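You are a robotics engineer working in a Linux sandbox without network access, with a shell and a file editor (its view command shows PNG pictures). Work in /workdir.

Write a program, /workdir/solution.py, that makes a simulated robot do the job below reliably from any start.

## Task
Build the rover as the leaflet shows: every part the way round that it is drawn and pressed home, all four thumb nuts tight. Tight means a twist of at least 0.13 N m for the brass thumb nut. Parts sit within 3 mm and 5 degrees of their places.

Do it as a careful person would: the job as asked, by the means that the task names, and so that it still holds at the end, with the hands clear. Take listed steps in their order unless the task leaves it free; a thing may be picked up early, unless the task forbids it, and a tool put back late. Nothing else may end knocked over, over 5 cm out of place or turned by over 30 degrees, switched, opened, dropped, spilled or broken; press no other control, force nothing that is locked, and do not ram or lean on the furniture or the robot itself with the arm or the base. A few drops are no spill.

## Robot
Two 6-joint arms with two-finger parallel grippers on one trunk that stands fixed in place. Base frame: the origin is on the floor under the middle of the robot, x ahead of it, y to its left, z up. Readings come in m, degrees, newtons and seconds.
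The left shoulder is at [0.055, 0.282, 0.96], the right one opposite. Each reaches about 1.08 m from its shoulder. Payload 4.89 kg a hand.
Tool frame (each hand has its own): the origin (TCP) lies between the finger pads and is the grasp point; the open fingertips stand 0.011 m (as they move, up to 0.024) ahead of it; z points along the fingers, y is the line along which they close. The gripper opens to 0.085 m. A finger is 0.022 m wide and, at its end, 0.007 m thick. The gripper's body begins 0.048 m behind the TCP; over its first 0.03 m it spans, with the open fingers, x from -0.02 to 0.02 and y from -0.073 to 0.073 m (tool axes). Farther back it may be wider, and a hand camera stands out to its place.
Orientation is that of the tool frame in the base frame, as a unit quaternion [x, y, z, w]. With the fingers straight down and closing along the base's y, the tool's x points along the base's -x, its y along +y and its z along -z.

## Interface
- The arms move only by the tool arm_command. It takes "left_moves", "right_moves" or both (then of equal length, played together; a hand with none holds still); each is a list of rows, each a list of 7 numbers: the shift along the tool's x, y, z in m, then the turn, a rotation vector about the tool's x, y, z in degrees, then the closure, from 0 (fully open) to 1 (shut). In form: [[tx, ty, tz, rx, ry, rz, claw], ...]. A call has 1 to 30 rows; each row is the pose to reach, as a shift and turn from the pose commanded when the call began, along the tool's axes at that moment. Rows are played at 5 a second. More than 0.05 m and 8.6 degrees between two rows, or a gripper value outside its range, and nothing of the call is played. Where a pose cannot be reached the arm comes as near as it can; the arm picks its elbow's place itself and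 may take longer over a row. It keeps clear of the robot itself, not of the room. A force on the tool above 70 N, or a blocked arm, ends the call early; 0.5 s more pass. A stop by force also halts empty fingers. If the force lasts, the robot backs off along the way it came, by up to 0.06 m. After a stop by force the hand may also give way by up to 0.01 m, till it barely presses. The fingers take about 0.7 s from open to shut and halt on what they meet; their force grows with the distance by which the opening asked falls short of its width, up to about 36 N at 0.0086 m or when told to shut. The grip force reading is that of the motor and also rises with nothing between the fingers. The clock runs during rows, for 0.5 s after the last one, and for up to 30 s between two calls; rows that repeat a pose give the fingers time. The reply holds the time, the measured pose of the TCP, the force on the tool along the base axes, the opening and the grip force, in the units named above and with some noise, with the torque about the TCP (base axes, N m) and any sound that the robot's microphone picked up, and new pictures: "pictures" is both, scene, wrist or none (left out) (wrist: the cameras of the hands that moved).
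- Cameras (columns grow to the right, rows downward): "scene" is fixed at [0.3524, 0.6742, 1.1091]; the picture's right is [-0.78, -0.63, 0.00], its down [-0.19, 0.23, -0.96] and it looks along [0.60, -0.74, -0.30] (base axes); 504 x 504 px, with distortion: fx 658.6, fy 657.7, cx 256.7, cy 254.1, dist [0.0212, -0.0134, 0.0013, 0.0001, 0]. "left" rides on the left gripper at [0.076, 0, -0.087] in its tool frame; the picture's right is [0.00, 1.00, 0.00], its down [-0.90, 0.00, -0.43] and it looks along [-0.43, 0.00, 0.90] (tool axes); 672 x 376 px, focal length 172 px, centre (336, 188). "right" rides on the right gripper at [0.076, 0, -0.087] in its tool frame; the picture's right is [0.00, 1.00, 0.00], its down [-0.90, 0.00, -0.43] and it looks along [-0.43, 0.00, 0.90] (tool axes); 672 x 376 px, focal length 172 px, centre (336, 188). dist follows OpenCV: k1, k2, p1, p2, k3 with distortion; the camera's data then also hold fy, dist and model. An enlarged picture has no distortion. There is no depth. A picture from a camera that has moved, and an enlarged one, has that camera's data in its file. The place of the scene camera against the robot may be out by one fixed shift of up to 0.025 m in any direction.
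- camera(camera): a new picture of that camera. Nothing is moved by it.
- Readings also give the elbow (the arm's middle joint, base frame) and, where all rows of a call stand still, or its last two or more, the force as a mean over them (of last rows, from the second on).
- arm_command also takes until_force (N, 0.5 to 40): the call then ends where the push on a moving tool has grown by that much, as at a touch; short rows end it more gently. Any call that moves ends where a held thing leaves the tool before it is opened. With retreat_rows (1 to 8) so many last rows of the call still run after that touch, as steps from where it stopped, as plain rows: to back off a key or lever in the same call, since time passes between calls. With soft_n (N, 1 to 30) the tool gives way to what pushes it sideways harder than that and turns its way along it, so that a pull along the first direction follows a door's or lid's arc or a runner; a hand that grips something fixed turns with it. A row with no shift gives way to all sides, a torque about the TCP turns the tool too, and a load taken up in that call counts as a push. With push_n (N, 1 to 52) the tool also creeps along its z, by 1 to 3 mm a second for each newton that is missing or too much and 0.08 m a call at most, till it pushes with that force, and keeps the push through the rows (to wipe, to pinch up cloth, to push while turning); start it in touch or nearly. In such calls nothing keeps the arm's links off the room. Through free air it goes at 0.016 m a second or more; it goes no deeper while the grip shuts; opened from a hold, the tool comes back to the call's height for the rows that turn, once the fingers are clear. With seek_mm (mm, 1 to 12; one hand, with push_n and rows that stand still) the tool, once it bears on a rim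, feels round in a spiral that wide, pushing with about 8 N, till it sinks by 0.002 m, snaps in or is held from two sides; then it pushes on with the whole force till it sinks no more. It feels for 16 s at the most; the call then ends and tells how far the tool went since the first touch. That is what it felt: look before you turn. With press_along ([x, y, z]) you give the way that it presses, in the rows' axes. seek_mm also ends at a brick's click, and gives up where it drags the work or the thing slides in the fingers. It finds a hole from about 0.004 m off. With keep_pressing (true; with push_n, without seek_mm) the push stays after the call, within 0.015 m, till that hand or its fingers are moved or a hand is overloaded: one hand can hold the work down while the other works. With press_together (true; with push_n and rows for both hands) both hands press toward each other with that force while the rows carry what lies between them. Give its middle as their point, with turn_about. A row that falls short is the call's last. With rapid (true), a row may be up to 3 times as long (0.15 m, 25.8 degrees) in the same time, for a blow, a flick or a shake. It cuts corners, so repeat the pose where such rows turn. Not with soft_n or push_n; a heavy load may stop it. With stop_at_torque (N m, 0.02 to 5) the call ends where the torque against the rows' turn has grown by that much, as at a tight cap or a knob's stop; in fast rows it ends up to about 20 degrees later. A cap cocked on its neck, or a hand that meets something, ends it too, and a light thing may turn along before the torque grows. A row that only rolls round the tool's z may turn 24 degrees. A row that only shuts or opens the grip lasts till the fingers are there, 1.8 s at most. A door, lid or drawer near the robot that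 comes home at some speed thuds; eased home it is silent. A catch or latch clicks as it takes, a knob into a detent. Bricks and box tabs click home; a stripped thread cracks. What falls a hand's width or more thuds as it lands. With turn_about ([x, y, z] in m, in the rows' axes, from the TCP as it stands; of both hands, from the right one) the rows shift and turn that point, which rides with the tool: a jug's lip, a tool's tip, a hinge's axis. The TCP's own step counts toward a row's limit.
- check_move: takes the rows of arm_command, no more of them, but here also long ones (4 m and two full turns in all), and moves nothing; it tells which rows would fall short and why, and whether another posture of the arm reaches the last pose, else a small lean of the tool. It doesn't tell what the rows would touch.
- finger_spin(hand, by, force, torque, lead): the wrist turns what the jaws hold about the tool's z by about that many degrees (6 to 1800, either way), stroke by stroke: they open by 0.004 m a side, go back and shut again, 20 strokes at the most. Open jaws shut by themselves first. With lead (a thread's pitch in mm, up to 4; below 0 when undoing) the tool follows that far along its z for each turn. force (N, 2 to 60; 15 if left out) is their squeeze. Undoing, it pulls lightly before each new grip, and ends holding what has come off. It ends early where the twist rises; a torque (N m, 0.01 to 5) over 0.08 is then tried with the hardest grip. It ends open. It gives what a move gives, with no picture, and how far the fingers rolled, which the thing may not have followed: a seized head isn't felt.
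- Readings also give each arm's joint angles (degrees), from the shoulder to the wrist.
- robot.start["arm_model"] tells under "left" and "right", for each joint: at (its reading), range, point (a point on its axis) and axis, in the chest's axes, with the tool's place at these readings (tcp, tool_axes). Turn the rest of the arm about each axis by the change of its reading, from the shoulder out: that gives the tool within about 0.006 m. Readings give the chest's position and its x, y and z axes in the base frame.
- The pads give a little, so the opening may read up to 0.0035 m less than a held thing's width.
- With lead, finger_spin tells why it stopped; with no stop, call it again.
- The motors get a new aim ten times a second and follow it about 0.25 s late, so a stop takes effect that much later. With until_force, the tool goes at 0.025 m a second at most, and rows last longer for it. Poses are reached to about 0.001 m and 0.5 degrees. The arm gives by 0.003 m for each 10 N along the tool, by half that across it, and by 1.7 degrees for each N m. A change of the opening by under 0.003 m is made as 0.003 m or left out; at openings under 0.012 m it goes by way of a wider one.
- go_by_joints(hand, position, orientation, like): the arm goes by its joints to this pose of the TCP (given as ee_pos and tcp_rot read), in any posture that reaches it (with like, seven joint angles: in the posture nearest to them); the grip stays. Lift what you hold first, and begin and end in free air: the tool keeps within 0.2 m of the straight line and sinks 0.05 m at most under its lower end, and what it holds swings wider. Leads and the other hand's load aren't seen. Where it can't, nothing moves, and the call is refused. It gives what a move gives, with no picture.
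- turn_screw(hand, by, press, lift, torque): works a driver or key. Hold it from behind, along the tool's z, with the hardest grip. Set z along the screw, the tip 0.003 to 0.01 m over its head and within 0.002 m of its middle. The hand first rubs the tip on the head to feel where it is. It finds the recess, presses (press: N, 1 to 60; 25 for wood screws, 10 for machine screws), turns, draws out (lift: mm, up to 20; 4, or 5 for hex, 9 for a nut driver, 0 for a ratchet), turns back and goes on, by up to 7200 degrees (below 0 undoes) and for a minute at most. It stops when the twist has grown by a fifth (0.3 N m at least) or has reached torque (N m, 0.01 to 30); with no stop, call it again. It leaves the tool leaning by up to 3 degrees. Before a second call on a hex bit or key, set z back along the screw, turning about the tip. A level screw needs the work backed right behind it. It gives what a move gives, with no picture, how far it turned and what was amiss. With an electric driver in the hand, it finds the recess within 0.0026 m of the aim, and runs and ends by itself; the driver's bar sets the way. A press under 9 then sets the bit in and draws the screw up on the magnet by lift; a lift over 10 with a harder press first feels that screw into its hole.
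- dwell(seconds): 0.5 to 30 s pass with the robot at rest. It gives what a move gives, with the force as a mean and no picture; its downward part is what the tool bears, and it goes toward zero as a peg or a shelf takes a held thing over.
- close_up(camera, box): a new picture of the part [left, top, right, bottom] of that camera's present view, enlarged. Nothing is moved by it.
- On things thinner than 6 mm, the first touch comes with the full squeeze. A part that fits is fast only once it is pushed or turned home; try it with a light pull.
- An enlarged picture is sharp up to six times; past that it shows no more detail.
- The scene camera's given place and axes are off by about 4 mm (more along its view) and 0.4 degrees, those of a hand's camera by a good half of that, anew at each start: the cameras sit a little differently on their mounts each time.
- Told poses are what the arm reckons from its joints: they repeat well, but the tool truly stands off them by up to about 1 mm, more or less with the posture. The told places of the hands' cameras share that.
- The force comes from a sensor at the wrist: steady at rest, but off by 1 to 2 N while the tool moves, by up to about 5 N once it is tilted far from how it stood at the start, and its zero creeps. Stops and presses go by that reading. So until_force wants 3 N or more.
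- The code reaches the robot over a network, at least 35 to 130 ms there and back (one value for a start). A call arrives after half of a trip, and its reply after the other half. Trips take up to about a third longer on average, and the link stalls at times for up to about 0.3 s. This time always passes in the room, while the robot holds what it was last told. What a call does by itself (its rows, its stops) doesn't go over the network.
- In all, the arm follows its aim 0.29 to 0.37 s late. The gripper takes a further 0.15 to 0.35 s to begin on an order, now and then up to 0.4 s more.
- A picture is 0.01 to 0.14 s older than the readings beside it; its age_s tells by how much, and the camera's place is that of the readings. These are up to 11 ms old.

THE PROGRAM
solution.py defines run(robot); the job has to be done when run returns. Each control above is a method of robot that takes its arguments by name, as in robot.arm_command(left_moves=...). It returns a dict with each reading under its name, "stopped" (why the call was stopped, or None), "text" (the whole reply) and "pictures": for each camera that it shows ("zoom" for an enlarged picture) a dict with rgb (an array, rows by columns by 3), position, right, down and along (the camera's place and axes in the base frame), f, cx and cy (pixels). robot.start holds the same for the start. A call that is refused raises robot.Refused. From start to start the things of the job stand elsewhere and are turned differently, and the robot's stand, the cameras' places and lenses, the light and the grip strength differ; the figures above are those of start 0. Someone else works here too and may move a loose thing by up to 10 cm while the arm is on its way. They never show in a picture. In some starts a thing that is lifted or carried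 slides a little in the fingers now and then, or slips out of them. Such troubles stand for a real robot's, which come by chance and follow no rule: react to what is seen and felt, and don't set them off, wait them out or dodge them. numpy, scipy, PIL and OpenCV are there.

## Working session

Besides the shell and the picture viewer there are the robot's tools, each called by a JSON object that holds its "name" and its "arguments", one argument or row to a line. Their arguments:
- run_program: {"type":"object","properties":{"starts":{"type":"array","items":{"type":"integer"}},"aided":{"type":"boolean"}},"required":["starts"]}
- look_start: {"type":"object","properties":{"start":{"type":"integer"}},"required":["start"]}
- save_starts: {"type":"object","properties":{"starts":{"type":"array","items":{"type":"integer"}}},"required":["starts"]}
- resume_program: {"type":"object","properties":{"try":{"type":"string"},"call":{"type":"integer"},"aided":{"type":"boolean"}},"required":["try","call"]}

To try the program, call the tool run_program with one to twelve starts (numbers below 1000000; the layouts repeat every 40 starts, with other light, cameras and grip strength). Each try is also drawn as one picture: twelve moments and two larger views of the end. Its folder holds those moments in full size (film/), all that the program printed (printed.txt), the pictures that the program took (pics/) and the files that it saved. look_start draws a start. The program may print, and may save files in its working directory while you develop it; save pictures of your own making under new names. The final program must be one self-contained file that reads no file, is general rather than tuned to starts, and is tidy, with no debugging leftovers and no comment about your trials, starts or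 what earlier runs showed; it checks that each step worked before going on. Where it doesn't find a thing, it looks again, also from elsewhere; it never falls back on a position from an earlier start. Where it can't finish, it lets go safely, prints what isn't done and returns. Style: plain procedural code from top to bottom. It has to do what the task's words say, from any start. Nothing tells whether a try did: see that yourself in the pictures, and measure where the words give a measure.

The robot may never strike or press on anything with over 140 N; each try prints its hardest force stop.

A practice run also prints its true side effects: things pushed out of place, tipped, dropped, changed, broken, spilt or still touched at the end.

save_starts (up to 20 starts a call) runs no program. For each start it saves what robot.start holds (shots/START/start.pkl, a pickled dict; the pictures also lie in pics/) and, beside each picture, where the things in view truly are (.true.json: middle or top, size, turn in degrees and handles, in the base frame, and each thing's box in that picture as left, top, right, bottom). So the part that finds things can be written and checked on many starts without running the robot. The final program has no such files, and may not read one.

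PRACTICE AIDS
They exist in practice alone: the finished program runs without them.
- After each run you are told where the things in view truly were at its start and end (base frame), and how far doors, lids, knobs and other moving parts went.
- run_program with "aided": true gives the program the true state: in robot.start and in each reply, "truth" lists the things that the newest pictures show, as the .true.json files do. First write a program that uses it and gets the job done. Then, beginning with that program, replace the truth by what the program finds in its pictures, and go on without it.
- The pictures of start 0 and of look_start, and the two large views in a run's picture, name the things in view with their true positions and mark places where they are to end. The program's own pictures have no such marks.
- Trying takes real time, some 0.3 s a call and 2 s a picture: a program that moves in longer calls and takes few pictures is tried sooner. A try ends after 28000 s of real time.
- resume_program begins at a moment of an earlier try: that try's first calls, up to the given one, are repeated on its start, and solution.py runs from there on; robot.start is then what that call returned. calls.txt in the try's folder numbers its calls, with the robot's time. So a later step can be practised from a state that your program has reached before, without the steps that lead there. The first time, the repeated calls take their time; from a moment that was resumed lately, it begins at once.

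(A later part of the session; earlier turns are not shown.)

```bash
cd /workdir; cat dev/x4.py | cut -c1-220; echo ------; cat dev/x5.py | cut -c1-220; for r in 035_start57 036_start57 037_start57 038_start57; do echo == $r; diff <(sed -n '/^def experiment/,$p' runs/$r/solution.py) /dev/null | tail -n +2 | cut -c3-200 | head -32; done 2>/dev/null | head -120
```

```text
MODE=2
def experiment(thing):
    tray=of_kind('white tray')[0]
    local=apply(inv(tray["pose"]), centre(thing))
    axis=int(np.argmax(abs(local[:2]) - [0.1083, 0.1383])); out=tray['pose'][:3,axis]*np.sign(local[axis]); along=np.cross(Z,out)
    local[axis]=np.sign(local[axis])*[0.1083,0.1383][axis]
    base=apply(tray['pose'],local); base[2]=0.775   # top of the spacer, over the rim's line
    hand='left'; pics=[]
    def look(tag,t=0.5):
        ask('dwell',seconds=t); note(tag,ps(tool(hand)),force_on(hand),NOW[hand+'_torque'],opening(hand)); pics.append(snap(hand,base-0.012*Z,0.045))
    def at(yaw,width,depth,off=0):
        return min([placed(tool_down(yaw+a),base+off+Z*(fingertip(width)-depth)*MM) for a in (0,180)],key=lambda g:abs(posture(hand,g)['roll']))
    try:
      if MODE==0:   # shove with the inside of an open finger: along the rim, then across
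        for name,d in (('along',along),('back',-along),('in',-out),('out',out)):
            g=at(heading(d)+90,22,5)
            CLAW[hand]=closure(22)
            travel(**{hand:raised(g)}); feel_along(hand,[g],6); look(name+' 0')
            for k in (8,13):
                feel_along(hand,[shift(*d*k*MM)@g],20); look('%s %d'%(name,k))
            glide(hand,g); glide(hand,raised(g))
      if MODE==1:   # light grip, twist
        g=at(heading(out),12,9)
        CLAW[hand]=closure(22)
        travel(**{hand:raised(g)}); feel_along(hand,[g],6); look('open')
        grip(hand,10.5); look('light')
        glide(hand,shift(0,0,0.003)@g,0.002); look('up3')
        for a in (40,-40,40,-40,0):
            glide(hand,shift(0,0,0.004)@g@turn(Z,a),stop_at_torque=0.4); look('twist %d'%a)
        glide(hand,shift(0,0,0.010)@g,0.002); look('up10',2)
      if MODE==2:   # shallow firm grip, small lift, wait
        g=at(heading(out),12,9)
        CLAW[hand]=closure(22)
        travel(**{hand:raised(g)}); feel_along(hand,[g],6); look('open')
        grip(hand,0); look('firm')
        glide(hand,shift(0,0,0.005)@g,0.002); look('up5'); look('wait',5); look('wait',10)
        glide(hand,shift(0,0,0.010)@g,0.002); look('up10'); look('wait',5); look('wait',10)
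    finally:
        keep('x','spacer',pics,thing['pose'])
------
def experiment():
    real_persist(get_bearings)
    for n in range(4):
        try:
            empty_hands()
            if n: take_stock()
            tray=of_kind('white tray')[0]; note('tray',ps(tray['pose']))
            def rim(t): return abs((abs(apply(inv(tray["pose"]), centre(t))[:2]) - RIM).max())
            thing=min(of_kind('spacer'),key=rim)
            examine(thing); note('wedged',wedged(thing),rim(thing))
            if not wedged(thing): break
            move=next_move(thing,twins('spacer',rover()['pose']@STEPS[5][1][0]),THINGS,variety=n)
            note(ps(move['from']@move['grasp']))
            tug(thing,move)
        except Trouble as t: note('TROUBLE',t)
== 035_start57
def experiment():
    global TRIES
    TRIES=2
    real_persist(get_bearings)
    tray=of_kind('white tray')[0]
    def rim(t): return abs(apply(inv(tray["pose"]), centre(t))[:2]) - [0.1083, 0.1383]
    thing=min(of_kind('spacer'),key=lambda t:abs(rim(t).max()))
    examine(thing); mark('rim',thing=thing)
    mode=int(NOW['robot'].start['pictures']['scene']['rgb'].sum())%2
    axis=int(np.argmax(rim(thing))); out=tray['pose'][:3,axis]*np.sign(apply(inv(tray["pose"]), centre(thing))[axis]); along=np.cross(Z,out)
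    note('mode',mode,ps(inv(tray['pose'])@thing['pose']),out)
    hand='left'; pose=thing['pose'] if thing['pose'][2,2]>0 else thing['pose']@turn(X,180)
    up=pose[:3,2]
    cands=[placed(swing(Z,up)@tool_down(heading(along)+a),apply(pose,[0,0,(fingertip(13)+14-16)*MM])) for a in (0,180)]
    goal=min(cands,key=lambda g:abs(posture(hand,g)['roll']))
    CLAW[hand]=closure(24)
    travel(**{hand:raised(goal)})
    pics=[snap(hand,centre(thing),0.04)]
    def look(tag,t=1):
        ask('dwell',seconds=t); note(tag,ps(tool(hand)),force_on(hand),NOW[hand+'_torque'],opening(hand)); pics.append(snap(hand,centre(thing),0.05))
    feel_along(hand,[raised(goal,0.022),goal],6); ask('dwell',seconds=1)
    grip(hand,0); look('gripped')
    foot_=apply(pose,[0,0,-0.012])
    if mode==0:
        glide(hand,shift(0,0,0.008)@tool(hand),0.002); look('up8'); look('wait',4); look('wait',8)
        glide(hand,shift(0,0,0.008)@tool(hand),0.002); look('up16'); look('wait',4)
    else:
        g0=tool(hand)
        for a,h in ((15,2),(30,4),(45,6),(-15,7),(0,8),(0,16)):
            glide(hand,shift(0,0,h*MM)@shift(*foot_)@turn(along,a)@shift(*-foot_)@g0,0.01,until_force=15); look('tilt %d %d'%(a,h))
    keep('x','spacer',pics,thing['pose'])
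    note('end',opening(hand))
== 036_start57
def experiment(thing):
    tray=of_kind('white tray')[0]
    local=apply(inv(tray["pose"]), centre(thing))
    axis=int(np.argmax(abs(local[:2]) - [0.1083, 0.1383])); out=tray['pose'][:3,axis]*np.sign(local[axis]); along=np.cross(Z,out)
    local[axis]=np.sign(local[axis])*[0.1083,0.1383][axis]
    base=apply(tray['pose'],local); base[2]=0.775   # top of the spacer, over the rim's line
    hand='left'; pics=[]
    def look(tag,t=0.5):
        ask('dwell',seconds=t); note(tag,ps(tool(hand)),force_on(hand),NOW[hand+'_torque'],opening(hand)); pics.append(snap(hand,base-0.012*Z,0.045))
    def at(yaw,width,depth,off=0):
        return min([placed(tool_down(yaw+a),base+off+Z*(fingertip(width)-depth)*MM) for a in (0,180)],key=lambda g:abs(posture(hand,g)['roll']))
    try:
      if MODE==0:   # shove with the inside of an open finger: along the rim, then across
        for name,d in (('along',along),('back',-along),('in',-out),('out',out)):
            g=at(heading(d)+90,22,5)
            CLAW[hand]=closure(22)
            travel(**{hand:raised(g)}); feel_along(hand,[g],6); look(name+' 0')
            for k in (8,13):
                feel_along(hand,[shift(*d*k*MM)@g],20); look('%s %d'%(name,k))
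            glide(hand,g); glide(hand,raised(g))
      if MODE==1:   # light grip, twist
        g=at(heading(out),12,6)
        CLAW[hand]=closure(22)
        travel(**{hand:raised(g)}); feel_along(hand,[g],6); look('open')
        grip(hand,10.5); look('light')
        glide(hand,shift(0,0,0.003)@g,0.002); look('up3')
        for a in (40,-40,40,-40,0):
            glide(hand,shift(0,0,0.004)@g@turn(Z,a),stop_at_torque=0.4); look('twist %d'%a)
        glide(hand,shift(0,0,0.010)@g,0.002); look('up10',2)
      if MODE==2:   # shallow firm grip, small lift, wait
        g=at(heading(out),12,6)
        CLAW[hand]=closure(22)
== 037_start57
def experiment(thing):
    tray=of_kind('white tray')[0]
    local=apply(inv(tray["pose"]), centre(thing))
    axis=int(np.argmax(abs(local[:2]) - [0.1083, 0.1383])); out=tray['pose'][:3,axis]*np.sign(local[axis]); along=np.cross(Z,out)
    local[axis]=np.sign(local[axis])*[0.1083,0.1383][axis]
    base=apply(tray['pose'],local); base[2]=0.775   # top of the spacer, over the rim's line
    hand='left'; pics=[]
    def look(tag,t=0.5):
        ask('dwell',seconds=t); note(tag,ps(tool(hand)),force_on(hand),NOW[hand+'_torque'],opening(hand)); pics.append(snap(hand,base-0.012*Z,0.045))
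    def at(yaw,width,depth,off=0):
        return min([placed(tool_down(yaw+a),base+off+Z*(fingertip(width)-depth)*MM) for a in (0,180)],key=lambda g:abs(posture(hand,g)['roll']))
    try:
      if MODE==0:   # shove with the inside of an open finger: along the rim, then across
        for name,d in (('along',along),('back',-along),('in',-out),('out',out)):
            g=at(heading(d)+90,22,5)
            CLAW[hand]=closure(22)
            travel(**{hand:raised(g)}); feel_along(hand,[g],6); look(name+' 0')
            for k in (8,13):
                feel_along(hand,[shift(*d*k*MM)@g],20); look('%s %d'%(name,k))
            glide(hand,g); glide(hand,raised(g))
      if MODE==1:   # light grip, twist
        g=at(heading(out),12,6)
        CLAW[hand]=closure(22)
        travel(**{hand:raised(g)}); feel_along(hand,[g],6); look('open')
        grip(hand,10.5); look('light')
        glide(hand,shift(0,0,0.003)@g,0.002); look('up3')
        for a in (40,-40,40,-40,0):
            glide(hand,shift(0,0,0.004)@g@turn(Z,a),stop_at_torque=0.4); look('twist %d'%a)
        glide(hand,shift(0,0,0.010)@g,0.002); look('up10',2)
      if MODE==2:   # shallow firm grip, small lift, wait
        g=at(heading(out),12,6)
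        CLAW[hand]=closure(22)
== 038_start57
def experiment(thing):
    tray=of_kind('white tray')[0]
    local=apply(inv(tray["pose"]), centre(thing))
    axis=int(np.argmax(abs(local[:2]) - [0.1083, 0.1383])); out=tray['pose'][:3,axis]*np.sign(local[axis]); along=np.cross(Z,out)
    local[axis]=np.sign(local[axis])*[0.1083,0.1383][axis]
    base=apply(tray['pose'],local); base[2]=0.775   # top of the spacer, over the rim's line
    hand='left'; pics=[]
    def look(tag,t=0.5):
        ask('dwell',seconds=t); note(tag,ps(tool(hand)),force_on(hand),NOW[hand+'_torque'],opening(hand)); pics.append(snap(hand,base-0.012*Z,0.045))
    def at(yaw,width,depth,off=0):
        return min([placed(tool_down(yaw+a),base+off+Z*(fingertip(width)-depth)*MM) for a in (0,180)],key=lambda g:abs(posture(hand,g)['roll']))
    try:
      if MODE==0:   # shove with the inside of an open finger: along the rim, then across
        for name,d in (('along',along),('back',-along),('in',-out),('out',out)):
            g=at(heading(d)+90,22,5)
            CLAW[hand]=closure(22)
            travel(**{hand:raised(g)}); feel_along(hand,[g],6); look(name+' 0')
            for k in (8,13):
                feel_along(hand,[shift(*d*k*MM)@g],20); look('%s %d'%(name,k))
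            glide(hand,g); glide(hand,raised(g))
```

```bash
cd /workdir && ls && wc -l src/*.py
```

```text
dev
pics
runs
shots
solution.py
src
start0
tmp
tools_truth.py
   108 src/a_geometry.py
   101 src/b_solids.py
   159 src/c_parts.py
   191 src/d_vision.py
   327 src/e_finding.py
   317 src/f_planning.py
   219 src/g_motion.py
   182 src/h_survey.py
   452 src/i_handling.py
   149 src/j_job.py
  2205 total
```

```bash
cd /workdir && cat src/i_handling.py
```

```text
# ---------------------------------------------------------------- picking up and putting down

HOVER = 0.035
PITCH, TIGHT, STROKE = 0.8, 0.19, 165  # the nuts' lead (mm) and torque (N m), and the wrist's roll either way (degrees)


def way_out(pose):
    """The most upward direction in which the fingers slide off what they hold."""
    return unit(Z - pose[:3, 1] * pose[2, 1])


def raised(pose, height=HOVER):
    return shift(*height * way_out(pose)) @ pose


def loose_width(pose, width, things):
    """How wide the fingers can stand round a width at a pose, among things."""
    ground = ground_of(things)
    return min(85, width + 2 * next((gap for gap in (7, 4.5) if crowding(ground, pose[None], width, gap)[0] < 4), 2.5))


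def pick(thing, move, lift=HOVER):
    """Takes a thing as planned, after a last look from just above it."""
    hand, kind, grasp, width = move["hand"], thing["kind"], move["grasp"], move["width"]
    loose = loose_width(move["from"] @ grasp, width, THINGS)
    CLAW[hand] = closure(loose)
    travel(**{hand: raised(move["from"] @ grasp)})
    pictures = behind([snap(hand, centre(thing), size_of(kind) + 0.01)], neighbours(thing))
    pose = fit(SHAPES[kind], move["from"], pictures, (2.5, 1.5, 1), (1.5, 1.5, 0.4, 0.1, 0.1, 1))
    score = agreement(SHAPES[kind], pose, pictures)
    note("pick", kind, hand, "width", width, loose, "last look", ps(shift(*(pose - move["from"])[:3, 3])), "%.2f" % score)  #D
    keep("pick", kind, pictures, pose)  #D
    if score < 0.7 * SURE[kind]:
        raise Trouble(f"the {kind} is not where it was")
    goal = pose @ grasp
    feel_along(hand, [raised(goal, 0.022), goal], 6)
    if norm((tool(hand) - goal)[:3, 3]) < 2.5 * MM:
        grip(hand, 0)
    off = inv(tool(hand)) @ goal
    note("gripped", ps(off), opening(hand))  #D
    if not (CLAW[hand] == 1 and -move["slack"] < opening(hand) - width < 2.5):
        grip(hand, max(loose, min(opening(hand) + 4, 85)))
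        glide(hand, raised(tool(hand)))
        raise Trouble(f"the fingers missed the {kind}")
    THINGS[:] = THINGS if kind == "chassis" else besides(thing)
    in_hand = shift(off[0, 3], 0, off[2, 3]) @ turn(Y, rotvec(off)[1]) @ inv(grasp)
    HELD[hand] = {"kind": kind, "pose": in_hand, "expected": in_hand, "width": opening(hand)}
    NOW["picked from"] = pose
    glide(hand, shift(0, 0, lift) @ tool(hand), 0.012)


def held_pose(hand):
    return tool(hand) @ HELD[hand]["pose"]


def check_hold(hand, others=()):
    """Looks how the part sits in the fingers, and whether it has slid in them."""
    load, grasp = HELD[hand], tool(hand)
    kind = load["kind"]
    solids = [{**solid, "colour": solid["colour"].replace("white", "steel")} for solid in SHAPES[kind]]  # the hand shades it
    pictures = behind([snap(hand, apply(held_pose(hand), middle_of(kind)), 0.8 * size_of(kind) + 0.008)], others)
    pose = fit(solids, grasp @ load["expected"], pictures, (3, 2, 1.2, 0.7), (0.5, 1.5, 0.2, 0.4, 0.8, 0.4), grasp)
    score = agreement(solids, pose, pictures)
    starts = [shift(0, 0, drop) @ grasp @ turn(Y, tip) @ load["expected"] for drop in (0, -0.004, -0.008) for tip in (0, -12, 12)]
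    slid = [fit(solids, start, pictures, (5, 3, 1.5, 1), (4, 1.5, 4, 0.4, 12, 0.4), grasp) for start in starts]
    slid_score, slid_pose = max(((agreement(solids, other, pictures), other) for other in slid), key=lambda entry: entry[0])
    note("hold", kind, ps(hand_change(grasp, pose, load)), "%.2f" % score, "slid", ps(hand_change(grasp, slid_pose, load)), "%.2f" % slid_score)  #D
    keep("hold", kind, pictures, pose, prior=grasp @ load["expected"], slid=slid_pose, tool=grasp)  #D
    has_slid = slid_score > 1.1 * score + 0.02
    if has_slid:
        pose, score, load["expected"] = slid_pose, slid_score, inv(grasp) @ slid_pose
    if score < 0.7 * SURE[kind]:
        raise Trouble(f"the {kind} has turned in the fingers")
    load["pose"] = inv(grasp) @ pose
    return has_slid


def release(hand):
    """Opens the fingers and lifts them off; returns the thing as it was left."""
    thing = {"kind": HELD[hand]["kind"], "pose": held_pose(hand), "score": 1.0}
    HELD[hand] = None
    others = besides(rover()) if thing["kind"] == "chassis" else THINGS
    grip(hand, loose_width(tool(hand), round(opening(hand)), others + [thing]))
    glide(hand, raised(tool(hand), 0.045), 0.012)
    return thing


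def lower(hand, goal):
    """Lowers the held part onto a place and leaves it there."""
    target = goal @ inv(HELD[hand]["pose"])
    feel_along(hand, [raised(target, height) for height in (0.018, 0.003, 0.0015, 0, -0.0015)], 8)
    note("put down", ps(shift(*(held_pose(hand) - goal)[:3, 3])))  #D
    thing = release(hand)
    if thing["kind"] == "chassis":
        rover().update(thing)
    else:
        THINGS.append(thing)


def put_down(hand, goal):
    travel(**{hand: raised(goal @ inv(HELD[hand]["pose"]), 0.025)})
    check_hold(hand)
    lower(hand, goal)


def wedged(thing):
    """Whether a part stands astride a tray's rim and is sunk onto it."""
    upright = thing["kind"] == "spacer" and abs(thing["pose"][2, 2]) > 0.93
    return upright and abs(beyond_rim(THINGS, centre(thing))) < 4.5 * MM and centre(thing)[2] < TABLE + 0.0235


def tug(thing, move):
    """Pulls at a wedged part, by so little that the tray is not carried off with it."""
    pick(thing, move, 0.018)
    glide(move["hand"], shift(0, 0, -0.014) @ tool(move["hand"]), 0.012)
    THINGS.append(release(move["hand"]))


def set_aside(hand):
    """Lays the held part down, the way up that it is, wherever there is room."""
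    load, ground = HELD[hand], ground_of(THINGS)
    goals = np.array(way_stations(load["kind"], THINGS, ground, [held_pose(hand)], held_pose(hand)[:3, 3]) + [NOW["picked from"]])
    tools = goals @ inv(load["pose"])
    costs = strain(ground, hand, tools) + np.minimum(crowding(ground, tools, round(load["width"])), 10)
    costs += 3 * exposure(ground, goals[:, :3, 3])
    costs[-1] += 15
    best = np.argmin(np.minimum(costs, 100) + norm(goals[:, :3, 3] - NOW["picked from"][:3, 3]) * 3)
    travel(**{hand: raised(tools[best], 0.04)})
    lower(hand, goals[best])


# ---------------------------------------------------------------- fitting parts into the rover

# Where the shut fingers press a part home (mm, in the rover's frame).
PUSH_POINTS = {
    "battery": (0, -26, 34),
    "bumper": (0, 76, 36),
    "red motor": (36, -18, 39.5),
    "blue motor": (-36, -18, 39.5),
    "board": (0, -8, 61.5),
    "sensor": (0, 67.5, 76.4),
    "lamp": (0, -72, 75.6),
}
# Where the other hand may hold the rover down while a part is made fast.
HOLD_POINTS = {
    "bumper": [(0, -68, 17), (0, -38, 34)],
    "nut": [(x, y, 48) for x in (-26, 26) for y in (-48, 17)],
    "sensor": [(0, -72, 55)],
}


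def find_rover(hand, seat, others=()):
    """Puts the rover's pose right by a look at one of its seats from where the hand is."""
    others = [{"kind": HELD[hand]["kind"], "pose": held_pose(hand)}] if HELD[hand] else others
    last = placed(rover()["pose"], [*rover()["pose"][:2, 3], TABLE])
    pictures = behind([snap(hand, apply(last, seat[:3, 3]), 0.06)], others)
    found = []
    for x, y in ((0, 0), (3, 0), (-3, 0), (0, 4), (0, -4), (9, 0), (-9, 0), (0, 9), (0, -9), (15, 0), (-15, 0)):
        if len(found) < 3 or max(score for score, _ in found) < 0.45:
            pose = fit(SHAPES["chassis"], last @ shift(x * MM, y * MM), pictures, (6, 3, 1.5, 1), (5, 5, 0.4, 0.15, 0.15, 3))
            found.append((agreement(SHAPES["chassis"], pose, pictures), pose))
    score, pose = max(found, key=lambda entry: entry[0])
    note("rover", ps(pose), "%.2f" % score)  #D
    keep("rover", "chassis", pictures, pose, prior=rover()["pose"], others=list(others))  #D
    if score < (0.14 if norm((pose - last)[:3, 3]) < 2.5 * MM else 0.2):
        raise Trouble("the rover is not where it was")
    rover()["pose"] = placed(turn(Z, heading(pose[:3, 0])), pose[:3, 3])


def short_of(hand, goal, seat):
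    """Where the held part is from its goal, along the seat's axes in mm."""
    return (rover()["pose"] @ seat)[:3, :3].T @ (held_pose(hand) - rover()["pose"] @ goal)[:3, 3] / MM


def press(hand, way, force, count=6, aside=np.zeros(3), **options):
    """Pushes against a direction with a force for so many rows, drifting aside meanwhile."""
    spin = tool(hand)[:3, :3]
    steps = [shift(*share * aside @ spin) for share in np.linspace(0, 1, count)]
    return act(hand, steps, push_n=force, press_along=(-way @ spin).tolist(), **options)


def line_up(hand, goal, seat, gap):
    """The tool's pose that has the held part so far out of its seat."""
    return rover()["pose"] @ shift(*gap * seat[:3, 2]) @ goal @ inv(HELD[hand]["pose"])


def aim(hand, goal, seat):
    """Looks at the held part and at its seat, and sees that the hand can still bring them together."""
    slid = check_hold(hand, [rover()])
    find_rover(hand, seat)
    ground, last = ground_of(THINGS), line_up(hand, goal, seat, 0.003)[None]
    if slid and strain(ground, hand, last, 1.0)[0] + crowding(ground, last, round(HELD[hand]["width"]), 0)[0] == np.inf:
        raise Trouble(f"the {HELD[hand]['kind']} cannot be put in as it is held")


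def bring_to(hand, goal, seat, gap):
    """Carries the held part to a gap before its seat, looking at the rover before it comes near."""
    top = apply(rover()["pose"], corners_of("chassis"))[:, 2].max()
    low = line_up(hand, goal, seat, gap)
    height = max(0.005, top + 0.008 - foot(HELD[hand]["kind"], low @ HELD[hand]["pose"]))
    travel(**{hand: shift(0, 0, height) @ low})
    aim(hand, goal, seat)
    low = line_up(hand, goal, seat, gap)
    over = placed(low, [*low[:2, 3], tool(hand)[2, 3]])
    play({hand: sweep(hand, tool(hand), over, 0.01, 3) + sweep(hand, over, low, 0.015)})
    if height > 0.015 or angle(over[:3, 2], tool(hand)[:3, 2]) > 3:
        aim(hand, goal, seat)
    note("lined up", short_of(hand, goal, seat))  #D


def slide_in(hand, goal, seat, depth):
    """Feels the held part into its seat, as far as it goes lightly."""
    kind, gap = HELD[hand]["kind"], (depth + 5) * MM
    bring_to(hand, goal, seat, gap)
    for _ in range(2):
        way = (rover()["pose"] @ seat)[:3, 2]
        feel_along(hand, [line_up(hand, goal, seat, out) for out in np.linspace(gap - 0.002, max(-0.5 * MM, gap - 0.016), 5)], 12)
        if kind == "wheel":
            find_rover(hand, seat)
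        note("went in", short_of(hand, goal, seat), NOW[hand + "_wrist_force"])  #D
        if short_of(hand, goal, seat)[2] > depth - 2.5 and kind != "wheel":
            press(hand, way, 10, seek_mm=3)
            note("sought", short_of(hand, goal, seat), NOW[hand + "_wrist_force"])  #D
        left = short_of(hand, goal, seat)[2]
        if left <= depth - (1.4 if kind == "wheel" else 2.5):
            if left > 5 and kind != "wheel":
                feel_along(hand, [shift(*-way * (left + 0.5) * MM) @ tool(hand)], 12)
            return way
        glide(hand, line_up(hand, goal, seat, gap))
        aim(hand, goal, seat)
    raise Trouble(f"the {kind} did not go in")


def easiest(poses, width, hands=HANDS):
    """The hand and the pose, among these in the rover's frame, that are the least awkward."""
    tools, ground = rover()["pose"] @ np.array(poses), ground_of(THINGS)
    room = crowding(ground, shift(0, 0, 0.006) @ tools, width, 0)
    costs = [strain(ground, hand, tools) + np.minimum(room, 20) + norm((tool(hand) - tools[0])[:3, 3]) * 3 for hand in hands]
    rolls = [abs(posture(hand, tools)["roll"] - roll(hand)) / 200 for hand in hands]
    hand, index = np.unravel_index(np.argmin(np.add(costs, rolls)), np.shape(costs))
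    note("easiest", hands[hand], room[index], costs[hand][index])  #D
    return hands[hand], poses[index]


def steadying(spots, point, hands):
    """The hand that can press on one of some spots while the other works from above at a point, and its pose."""
    ground, working = ground_of(THINGS), shift(*point) @ DOWN
    leans = [tool_down(yaw, lean, toward) for yaw in range(0, 360, 30) for lean in (20, 32, 44) for toward in range(0, 360, 30)]
    tools = np.array([placed(lean, spot) @ shift(0, 0, -fingertip(0) * MM) for spot in spots for lean in leans])
    points = (apply(tools, np.vstack(gripper_points(0, 0))[::3]) - point) / MM
    room = (norm(points[..., :2]) - np.interp(points[..., 2], [2, 17, 62, 72], [28, 50, 68, 102])).min(1)
    costs = np.where(room > 15, 100 / np.maximum(room, 1), np.inf) + (angle(tools[:, :3, 2], -Z) / 40) ** 2
    costs[costs < np.inf] += crowding(ground, shift(0, 0, 0.012) @ tools[costs < np.inf], 0, 0)
    totals = []
    for hand in hands:
        joints, others = posture(hand, tools)["joints"], posture(OTHER[hand], working)["joints"]
        apart = SIDE[hand] * (joints[..., 1, None] - others[:, 1])
        both = strain(ground, hand, tools) + strain(ground, OTHER[hand], working[None])
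        totals.append(costs + both + np.maximum(0.2 - apart.min((1, 2)), 0) / 0.02)
    hand, index = np.unravel_index(np.argmin(totals), np.shape(totals))
    note("steadying", hands[hand], "room %.0f" % room[index], "tilt %.0f" % angle(tools[index, :3, 2], -Z), np.min(totals, 1))  #D
    if totals[hand][index] == np.inf:
        raise Trouble("the work cannot be held down")
    return hands[hand], tools[index]


def hold_down(spots, point, force, hands=HANDS):
    """Sets one hand on the work to keep it from tipping or turning; returns the hand that is free to work at a point."""
    helper, pose = steadying(spots, point, hands)
    CLAW[helper] = 1.0
    travel(**{helper: shift(0, 0, 0.02) @ pose})
    feel_along(helper, [shift(0, 0, -0.002) @ pose], 5)
    press(helper, Z, force, keep_pressing=True)
    note("holding", ps(placed(tool(helper) @ inv(pose), (tool(helper) - pose)[:3, 3])))  #D
    return OTHER[helper]


def hold_rover(kind, point, force):
    return hold_down(apply(rover()["pose"], np.array(HOLD_POINTS[kind]) * MM), apply(rover()["pose"], point), force)


def come_over(hand, pose, kind, seat):
    """Takes the working hand over a pose in the rover's frame and looks, while the other hand holds on if it has to."""
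    travel(**{hand: shift(0, 0, 0.03) @ rover()["pose"] @ pose}, **{OTHER[hand]: None} if kind in HOLD_POINTS else {})
    find_rover(hand, seat, [{"kind": kind, "pose": rover()["pose"] @ seat}])


def let_up(hand):
    """Lifts off the hand that held the rover down while this one worked."""
    glide(OTHER[hand], shift(0, 0, 0.04) @ tool(OTHER[hand]), 0.012)
    travel(**{hand: None})


def caught():
    return SOUNDS[-1:] == ["snap"]


def push_home(kind, seat):
    """Presses a part home with the shut fingers, giving way sideways so that it does not jam in its socket."""
    point = (np.array(PUSH_POINTS[kind]) + fingertip(0) * Z) * MM
    hands = [hold_rover(kind, point, 24)] if kind in HOLD_POINTS else HANDS
    hand, pose = easiest([placed(tool_down(yaw), point) for yaw in range(0, 360, 180 if kind == "sensor" else 30)], 0, hands)
    CLAW[hand] = 1.0
    come_over(hand, pose, kind, seat)
    unloaded = force_on(hand)
    feel_along(hand, [shift(0, 0, height) @ rover()["pose"] @ pose for height in (0.02, 0.001)], 8)
    press(hand, Z, 42, 10)
    for _ in range(3):
        note("pushed", ps(placed(tool(hand) @ inv(rover()["pose"] @ pose), (tool(hand) - rover()["pose"] @ pose)[:3, 3])), force_on(hand) - unloaded, force_on(OTHER[hand]))  #D
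        if not caught() and kind != "battery":
            press(hand, Z, 44, 10, np.clip(force_on(hand) - unloaded, -10, 10) * [1, 1, 0] * 0.3 * MM)
    proud = (tool(hand) - rover()["pose"] @ pose)[2, 3]
    glide(hand, shift(0, 0, 0.06) @ tool(hand))
    if kind in HOLD_POINTS:
        let_up(hand)
    if proud > 3.5 * MM and not caught():
        THINGS.append({"kind": kind, "pose": shift(0, 0, proud) @ rover()["pose"] @ seat, "score": 1.0})
        NOW["on the rim"] = True
        raise Trouble(f"the {kind} rests on the rim of its socket")
    return hand


def pinch_home(seat):
    """Squeezes a wheel onto its motor, with one finger on the hub and one behind the motor."""
    side = np.sign(seat[0, 3])
    poses = np.array([shift(side * 0.056, -0.006, (24.5 + fingertip(45)) * MM) @ tool_down(yaw) for yaw in (-90, 90)])
    hand, pose = easiest(poses, 56)
    CLAW[hand] = closure(57)
    travel(**{hand: shift(0, 0, 0.045) @ rover()["pose"] @ pose})
    find_rover(hand, seat)
    feel_along(hand, [shift(0, 0, height) @ rover()["pose"] @ pose for height in (0.036, 0)], 8)
    note("pinch at", ps(inv(rover()["pose"] @ pose) @ tool(hand)))  #D
    if norm((tool(hand) - rover()["pose"] @ pose)[:3, 3]) < 4 * MM:
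        grip(hand, 0)
    note("pinched", opening(hand), NOW[hand + "_gripper_force"])  #D
    grip(hand, 57)
    glide(hand, shift(0, 0, 0.05) @ tool(hand), 0.012)
    return hand


def spin(hand, width, to, about=STILL, **options):
    """Sets the fingers to a width, then rolls the wrist to an angle about a nut's axis, following the thread."""
    CLAW[hand], axis = closure(width), about[:3, 2]
    angles = np.linspace(0, to - roll(hand), int(abs(to - roll(hand)) / 24) + 2)
    steps = [[*(axis * PITCH * MM * a / 360).tolist(), *(axis * a).tolist(), CLAW[hand]] for a in angles]
    return ask("arm_command", pictures="none", rapid=True, turn_about=about[:3, 3].tolist(), **{hand + "_moves": steps}, **options)


def wound_back(hand, pose):
    """The turn about the vertical after which a tool at a pose has a full stroke before it."""
    return turn(Z, posture(hand, pose)["roll"] + STROKE)


def screw_on(hand, goal, seat):
    """Sets the held nut on its post and starts it on the thread."""
    goal = goal @ wound_back(hand, line_up(hand, goal, seat, 0))
    bring_to(hand, goal, seat, 0.01)
    stroke = np.array([line_up(hand, goal @ turn(Z, spun), seat, 0) for spun in range(0, 360, 30)])
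    if posture(hand, stroke)["stretch"].max() > 0.813 or angle(stroke[0, :3, 2], -Z) > 20:
        raise Trouble("the nut sits askew in the fingers")
    feel_along(hand, [line_up(hand, goal, seat, out * MM) for out in (8, 6, 4, 2, 0.5)], 6)
    note("nut on", short_of(hand, goal, seat), NOW[hand + "_wrist_force"], ps(HELD[hand]["pose"]))  #D
    if not 2.6 < short_of(hand, goal, seat)[2] < 7.5:
        raise Trouble("the nut did not meet its thread")
    spin(hand, 0, STROKE, HELD[hand]["pose"] @ DOWN, stop_at_torque=0.15)
    note("nut started", short_of(hand, goal, seat), NOW[hand + "_wrist_force"])  #D


def comes_off(hand, seat, grasp):
    """Pulls lightly at a nut, and keeps it in the hand if it is not on its thread."""
    grip(hand, 30)
    glide(hand, placed(tool(hand), (rover()["pose"] @ grasp)[:3, 3]))
    nut, before = inv(tool(hand)) @ rover()["pose"] @ seat, tool(hand)
    grip(hand, 0)
    if opening(hand) > 17 and not feel_along(hand, [shift(0, 0, 0.015) @ before], 6):
        HELD[hand] = {"kind": "nut", "pose": nut, "expected": nut, "width": opening(hand)}
    return bool(HELD[hand])


def tighten(seat):
    """Turns a nut till it stops two strokes in a row, while the other hand holds the rover down."""
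    grasp = shift(0, 0, (fingertip(20) + 4.5) * MM) @ DOWN
    hand = hold_rover("nut", (seat @ grasp)[:3, 3], 14)
    grasp = seat @ wound_back(hand, rover()["pose"] @ seat @ grasp) @ grasp
    CLAW[hand] = closure(32)
    come_over(hand, grasp, "nut", seat)
    feel_along(hand, [shift(0, 0, height) @ rover()["pose"] @ grasp for height in (0.02, 0)], 6)
    note("at nut", ps(inv(rover()["pose"] @ grasp) @ tool(hand)))  #D
    stops = 0
    for _ in range(11):
        begun = roll(hand)
        stops = stops + 1 if spin(hand, 0, min(begun + 70 if stops else STROKE, STROKE), stop_at_torque=TIGHT) else 0
        note("stroke", ps(tool(hand)), round(begun), round(roll(hand)), NOW[hand + "_gripper_force"], NOW[OTHER[hand] + "_wrist_force"])  #D
        if stops == 2 or opening(hand) < 17:
            break
        spin(hand, 29, min(roll(hand), STROKE - 70) if stops else -STROKE)
    if stops == 2 or not comes_off(hand, seat, grasp):
        grip(hand, 30)
    glide(hand, shift(0, 0, 0.045) @ tool(hand), 0.012)
    let_up(hand)
    if stops < 2:
        raise Trouble("the nut did not get tight")
    return hand


def check_seated(hand, kind, seat):
    """Looks whether a part sits in its seat."""
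    find_rover(hand, seat, [{"kind": kind, "pose": rover()["pose"] @ seat}])
    home = rover()["pose"] @ seat
    pictures = behind([snap(hand, apply(home, middle_of(kind)), size_of(kind))], [rover()])
    pose = fit(SHAPES[kind], home, pictures, (3, 1.5, 1), (0.4, 0.4, 3, 2, 2, 0.5), home)
    score, off = agreement(SHAPES[kind], pose, pictures), inv(home) @ pose
    note("seated", ps(off), "%.2f" % score, SOUNDS)  #D
    keep("seated", kind, pictures, pose, prior=home)  #D
    if not caught() and (score < 0.7 * SURE[kind] or off[2, 3] > 2.5 * MM):
        raise Trouble(f"the {kind} is not home")


def secure(hand, kind, seat):
    """Makes a part that is in its seat fast: a nut is tightened, and a part with a catch pressed till that is heard."""
    if kind in HOLD_POINTS:
        find_rover(hand, seat, [{"kind": kind, "pose": rover()["pose"] @ seat}])
    if kind == "nut":
        hand = tighten(seat)
    elif kind == "battery":
        hand = push_home(kind, seat)
    elif kind not in ("spacer", "deck"):
        for _ in range(3):
            if not caught():
                hand = pinch_home(seat) if kind == "wheel" else push_home(kind, seat)
        if not caught():
            print(f"The catch of the {kind} was not heard to take.")
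    check_seated(hand, kind, seat)


def fit_part(hand, goal, seat, depth):
    """Puts the held part into its seat."""
    kind = HELD[hand]["kind"]
    SOUNDS.clear()
    if kind == "nut":
        screw_on(hand, goal, seat)
    else:
        way = slide_in(hand, goal, seat, depth)
        if kind in PUSH_POINTS and kind not in HOLD_POINTS:
            press(hand, way, 35, 8)
            note("pressed at", ps(inv(rover()["pose"]) @ tool(hand)))  #D
            press(hand, way, 2, 4)
        note("pressed", short_of(hand, goal, seat), NOW[hand + "_wrist_force"])  #D
    release(hand)
    secure(hand, kind, seat)
```

```bash
cd /workdir && cat src/j_job.py
```

```text
# ---------------------------------------------------------------- the job

TRIES = 10


def add_to_rover(kind, seat):
    BUILT.append((kind, seat))
    SHAPES["chassis"] = chassis_shape() + [solid for kind, seat in BUILT for solid in moved(SHAPES[kind], seat)]
    corners_of.cache_clear()
    SOUNDS.clear()
    if kind == "deck":
        LOOKS["chassis"] = ("teal", (0, -8, 48), 55, [Z])


def get_bearings(failures):
    THINGS.clear()
    find_fixtures()
    for hand in HANDS:
        calibrate_camera(hand)
    take_stock()


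def clear_away(thing, variety):
    """Takes a part off the building site."""
    examine(thing)
    places, costs = resting_places(thing, besides(thing), ground_of(besides(thing)))
    move = next_move(thing, places, THINGS, costs, variety) if places else None
    if not move:
        raise Trouble(f"the {thing['kind']} cannot be moved out of the way")
    note("clear away", thing["kind"], ps(move["to"]))  #D
    pick(thing, move)
    put_down(move["hand"], move["to"])


def place_chassis(failures):
    """Makes room to build and sets the chassis there."""
    chassis = rover()
    examine(chassis)
    sites, costs = building_sites(chassis, THINGS, 1.2 + failures**2)
    move = next_move(chassis, sites, THINGS, costs, failures)
    if not move:
        raise Trouble("there is no room to build")
    note("site", costs[:3], ps(move["to"]), move["cost"], move["width"])  #D
    BENCH["site"] = move["to"]
    for thing in [thing for thing in THINGS if in_the_way(thing, move["to"])]:
        clear_away(thing, failures)
    if abs(move["to"] - chassis["pose"]).max() > 1e-6:
        pick(chassis, move)
        put_down(move["hand"], move["to"])


def lies_in(thing, seat, depth):
    """Whether a part is in a seat already, if not yet home."""
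    offs = [inv(rover()["pose"] @ seat) @ twin for twin in twins(thing["kind"], thing["pose"])]
    return any(norm(off[:2, 3]) < 3 * MM and abs(off[2, 3]) < min(depth + 1, 7) * MM and norm(rotvec(off)) < 12 for off in offs)


def taken_seat(kind, seats, depth):
    """The seat, if any, in which an attempt has left a part."""
    point = centre(rover())
    pictures = views_of(nearer_hand(point), point, 0.1, 2, 0.24)
    rover()["pose"] = settle_on("chassis", rover()["pose"], pictures)["pose"]
    for seat in seats:
        guesses = [rover()["pose"] @ seat @ shift(0, 0, out * MM) for out in (0, 4)]
        best = max((settle_on(kind, guess, behind(pictures, [rover()])) for guess in guesses), key=lambda thing: thing["score"])
        note("in seat?", kind, ps(inv(guesses[0]) @ best["pose"]), "%.2f" % best["score"])  #D
        keep("seat", kind, pictures, best["pose"])  #D
        if best["score"] > 1.2 * SURE[kind] and lies_in(best, seat, depth):
            THINGS[:] = [thing for thing in THINGS if thing["kind"] != kind or norm(centre(thing) - centre(best)) > 0.01]
            return seat
    return None


def add_part(failures, kind, seats, depth):
    """Builds one more part of a kind into the rover, putting it down to take it anew where that is needed."""
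    seats = [seat for seat in seats if not any(np.array_equal(seat, taken) for _, taken in BUILT)]
    seat = taken_seat(kind, seats, depth) if failures and not NOW.pop("on the rim", False) else None
    if seat is not None:
        secure(nearer_hand(centre(rover())), kind, seat)
        return add_to_rover(kind, seat)
    search(kind)
    loose = [thing for thing in of_kind(kind) if not wedged(thing)] or of_kind(kind)
    thing = loose[failures % len(loose)]
    for _ in range(6):
        examine(thing)
        goals = [(seat, twin) for seat in seats[-2:] for twin in twins(kind, rover()["pose"] @ seat)]
        move = next_move(thing, [goal for _, goal in goals], THINGS, variety=failures)
        if not move:
            move = rough_move(thing, THINGS, failures)
            if move:
                note("rough", move["hand"], move["width"], move["cost"], ps(move["grasp"]))  #D
                pick(thing, move)
            break
        note("plan", move["hand"], "%.1f" % move["cost"], move["goal"], "tilts", [round(angle((move[k] @ move["grasp"])[:3, 2], -Z)) for k in ("from", "to")], ps(move["grasp"]))  #D
        if wedged(thing):
            if failures < 3:
                tug(thing, move)
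            raise Trouble(f"the {kind} is wedged on a tray's rim")
        pick(thing, move)
        if move["goal"] is not None:
            seat = goals[move["goal"]][0]
            mark("held", hand=move["hand"], goal=inv(rover()["pose"]) @ move["to"], seat=seat, depth=depth)  #D
            fit_part(move["hand"], inv(rover()["pose"]) @ move["to"], seat, depth)
            return add_to_rover(kind, seat)
        put_down(move["hand"], move["to"])
        thing = THINGS[-1]
    raise Trouble(f"the {kind} cannot be brought to its seat from where it lay")


def empty_hands():
    for hand in HANDS:
        if HELD[hand]:
            set_aside(hand)


def persist(step, *arguments):
    """Does a step; after a mishap, lays down what is held, looks over the bench and does the step again."""
    for failures in range(TRIES):
        try:
            empty_hands()
            if failures and step is not get_bearings:
                take_stock((0, 0, 0, 0.08, -0.08)[failures % 5])
            return step(failures, *arguments)
        except Trouble as trouble:
            print("Mishap:", trouble)
            note("TROUBLE", trouble)  #D
            mark("trouble")  #D
    raise Trouble(f"it went wrong {TRIES} times")


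def run(robot):
    NOW.update(robot.start, robot=robot, leaflet=ground_of([]))
    NOW["leaflet"] = ground_of(of_kind("leaflet"))  #D
    try:
        persist(get_bearings)
        persist(place_chassis)
        for kind, seats, depth in STEPS:
            while still_loose(kind):
                persist(add_part, kind, seats, depth)
        print("The rover is built.")
    except Trouble as trouble:
        print(f"Stopped, as {trouble}. Not built in:", ", ".join(kind for kind, _, _ in STEPS if still_loose(kind)))
    try:
        empty_hands()
        travel()
    except Trouble as trouble:
        print("The hands are not clear:", trouble)
```

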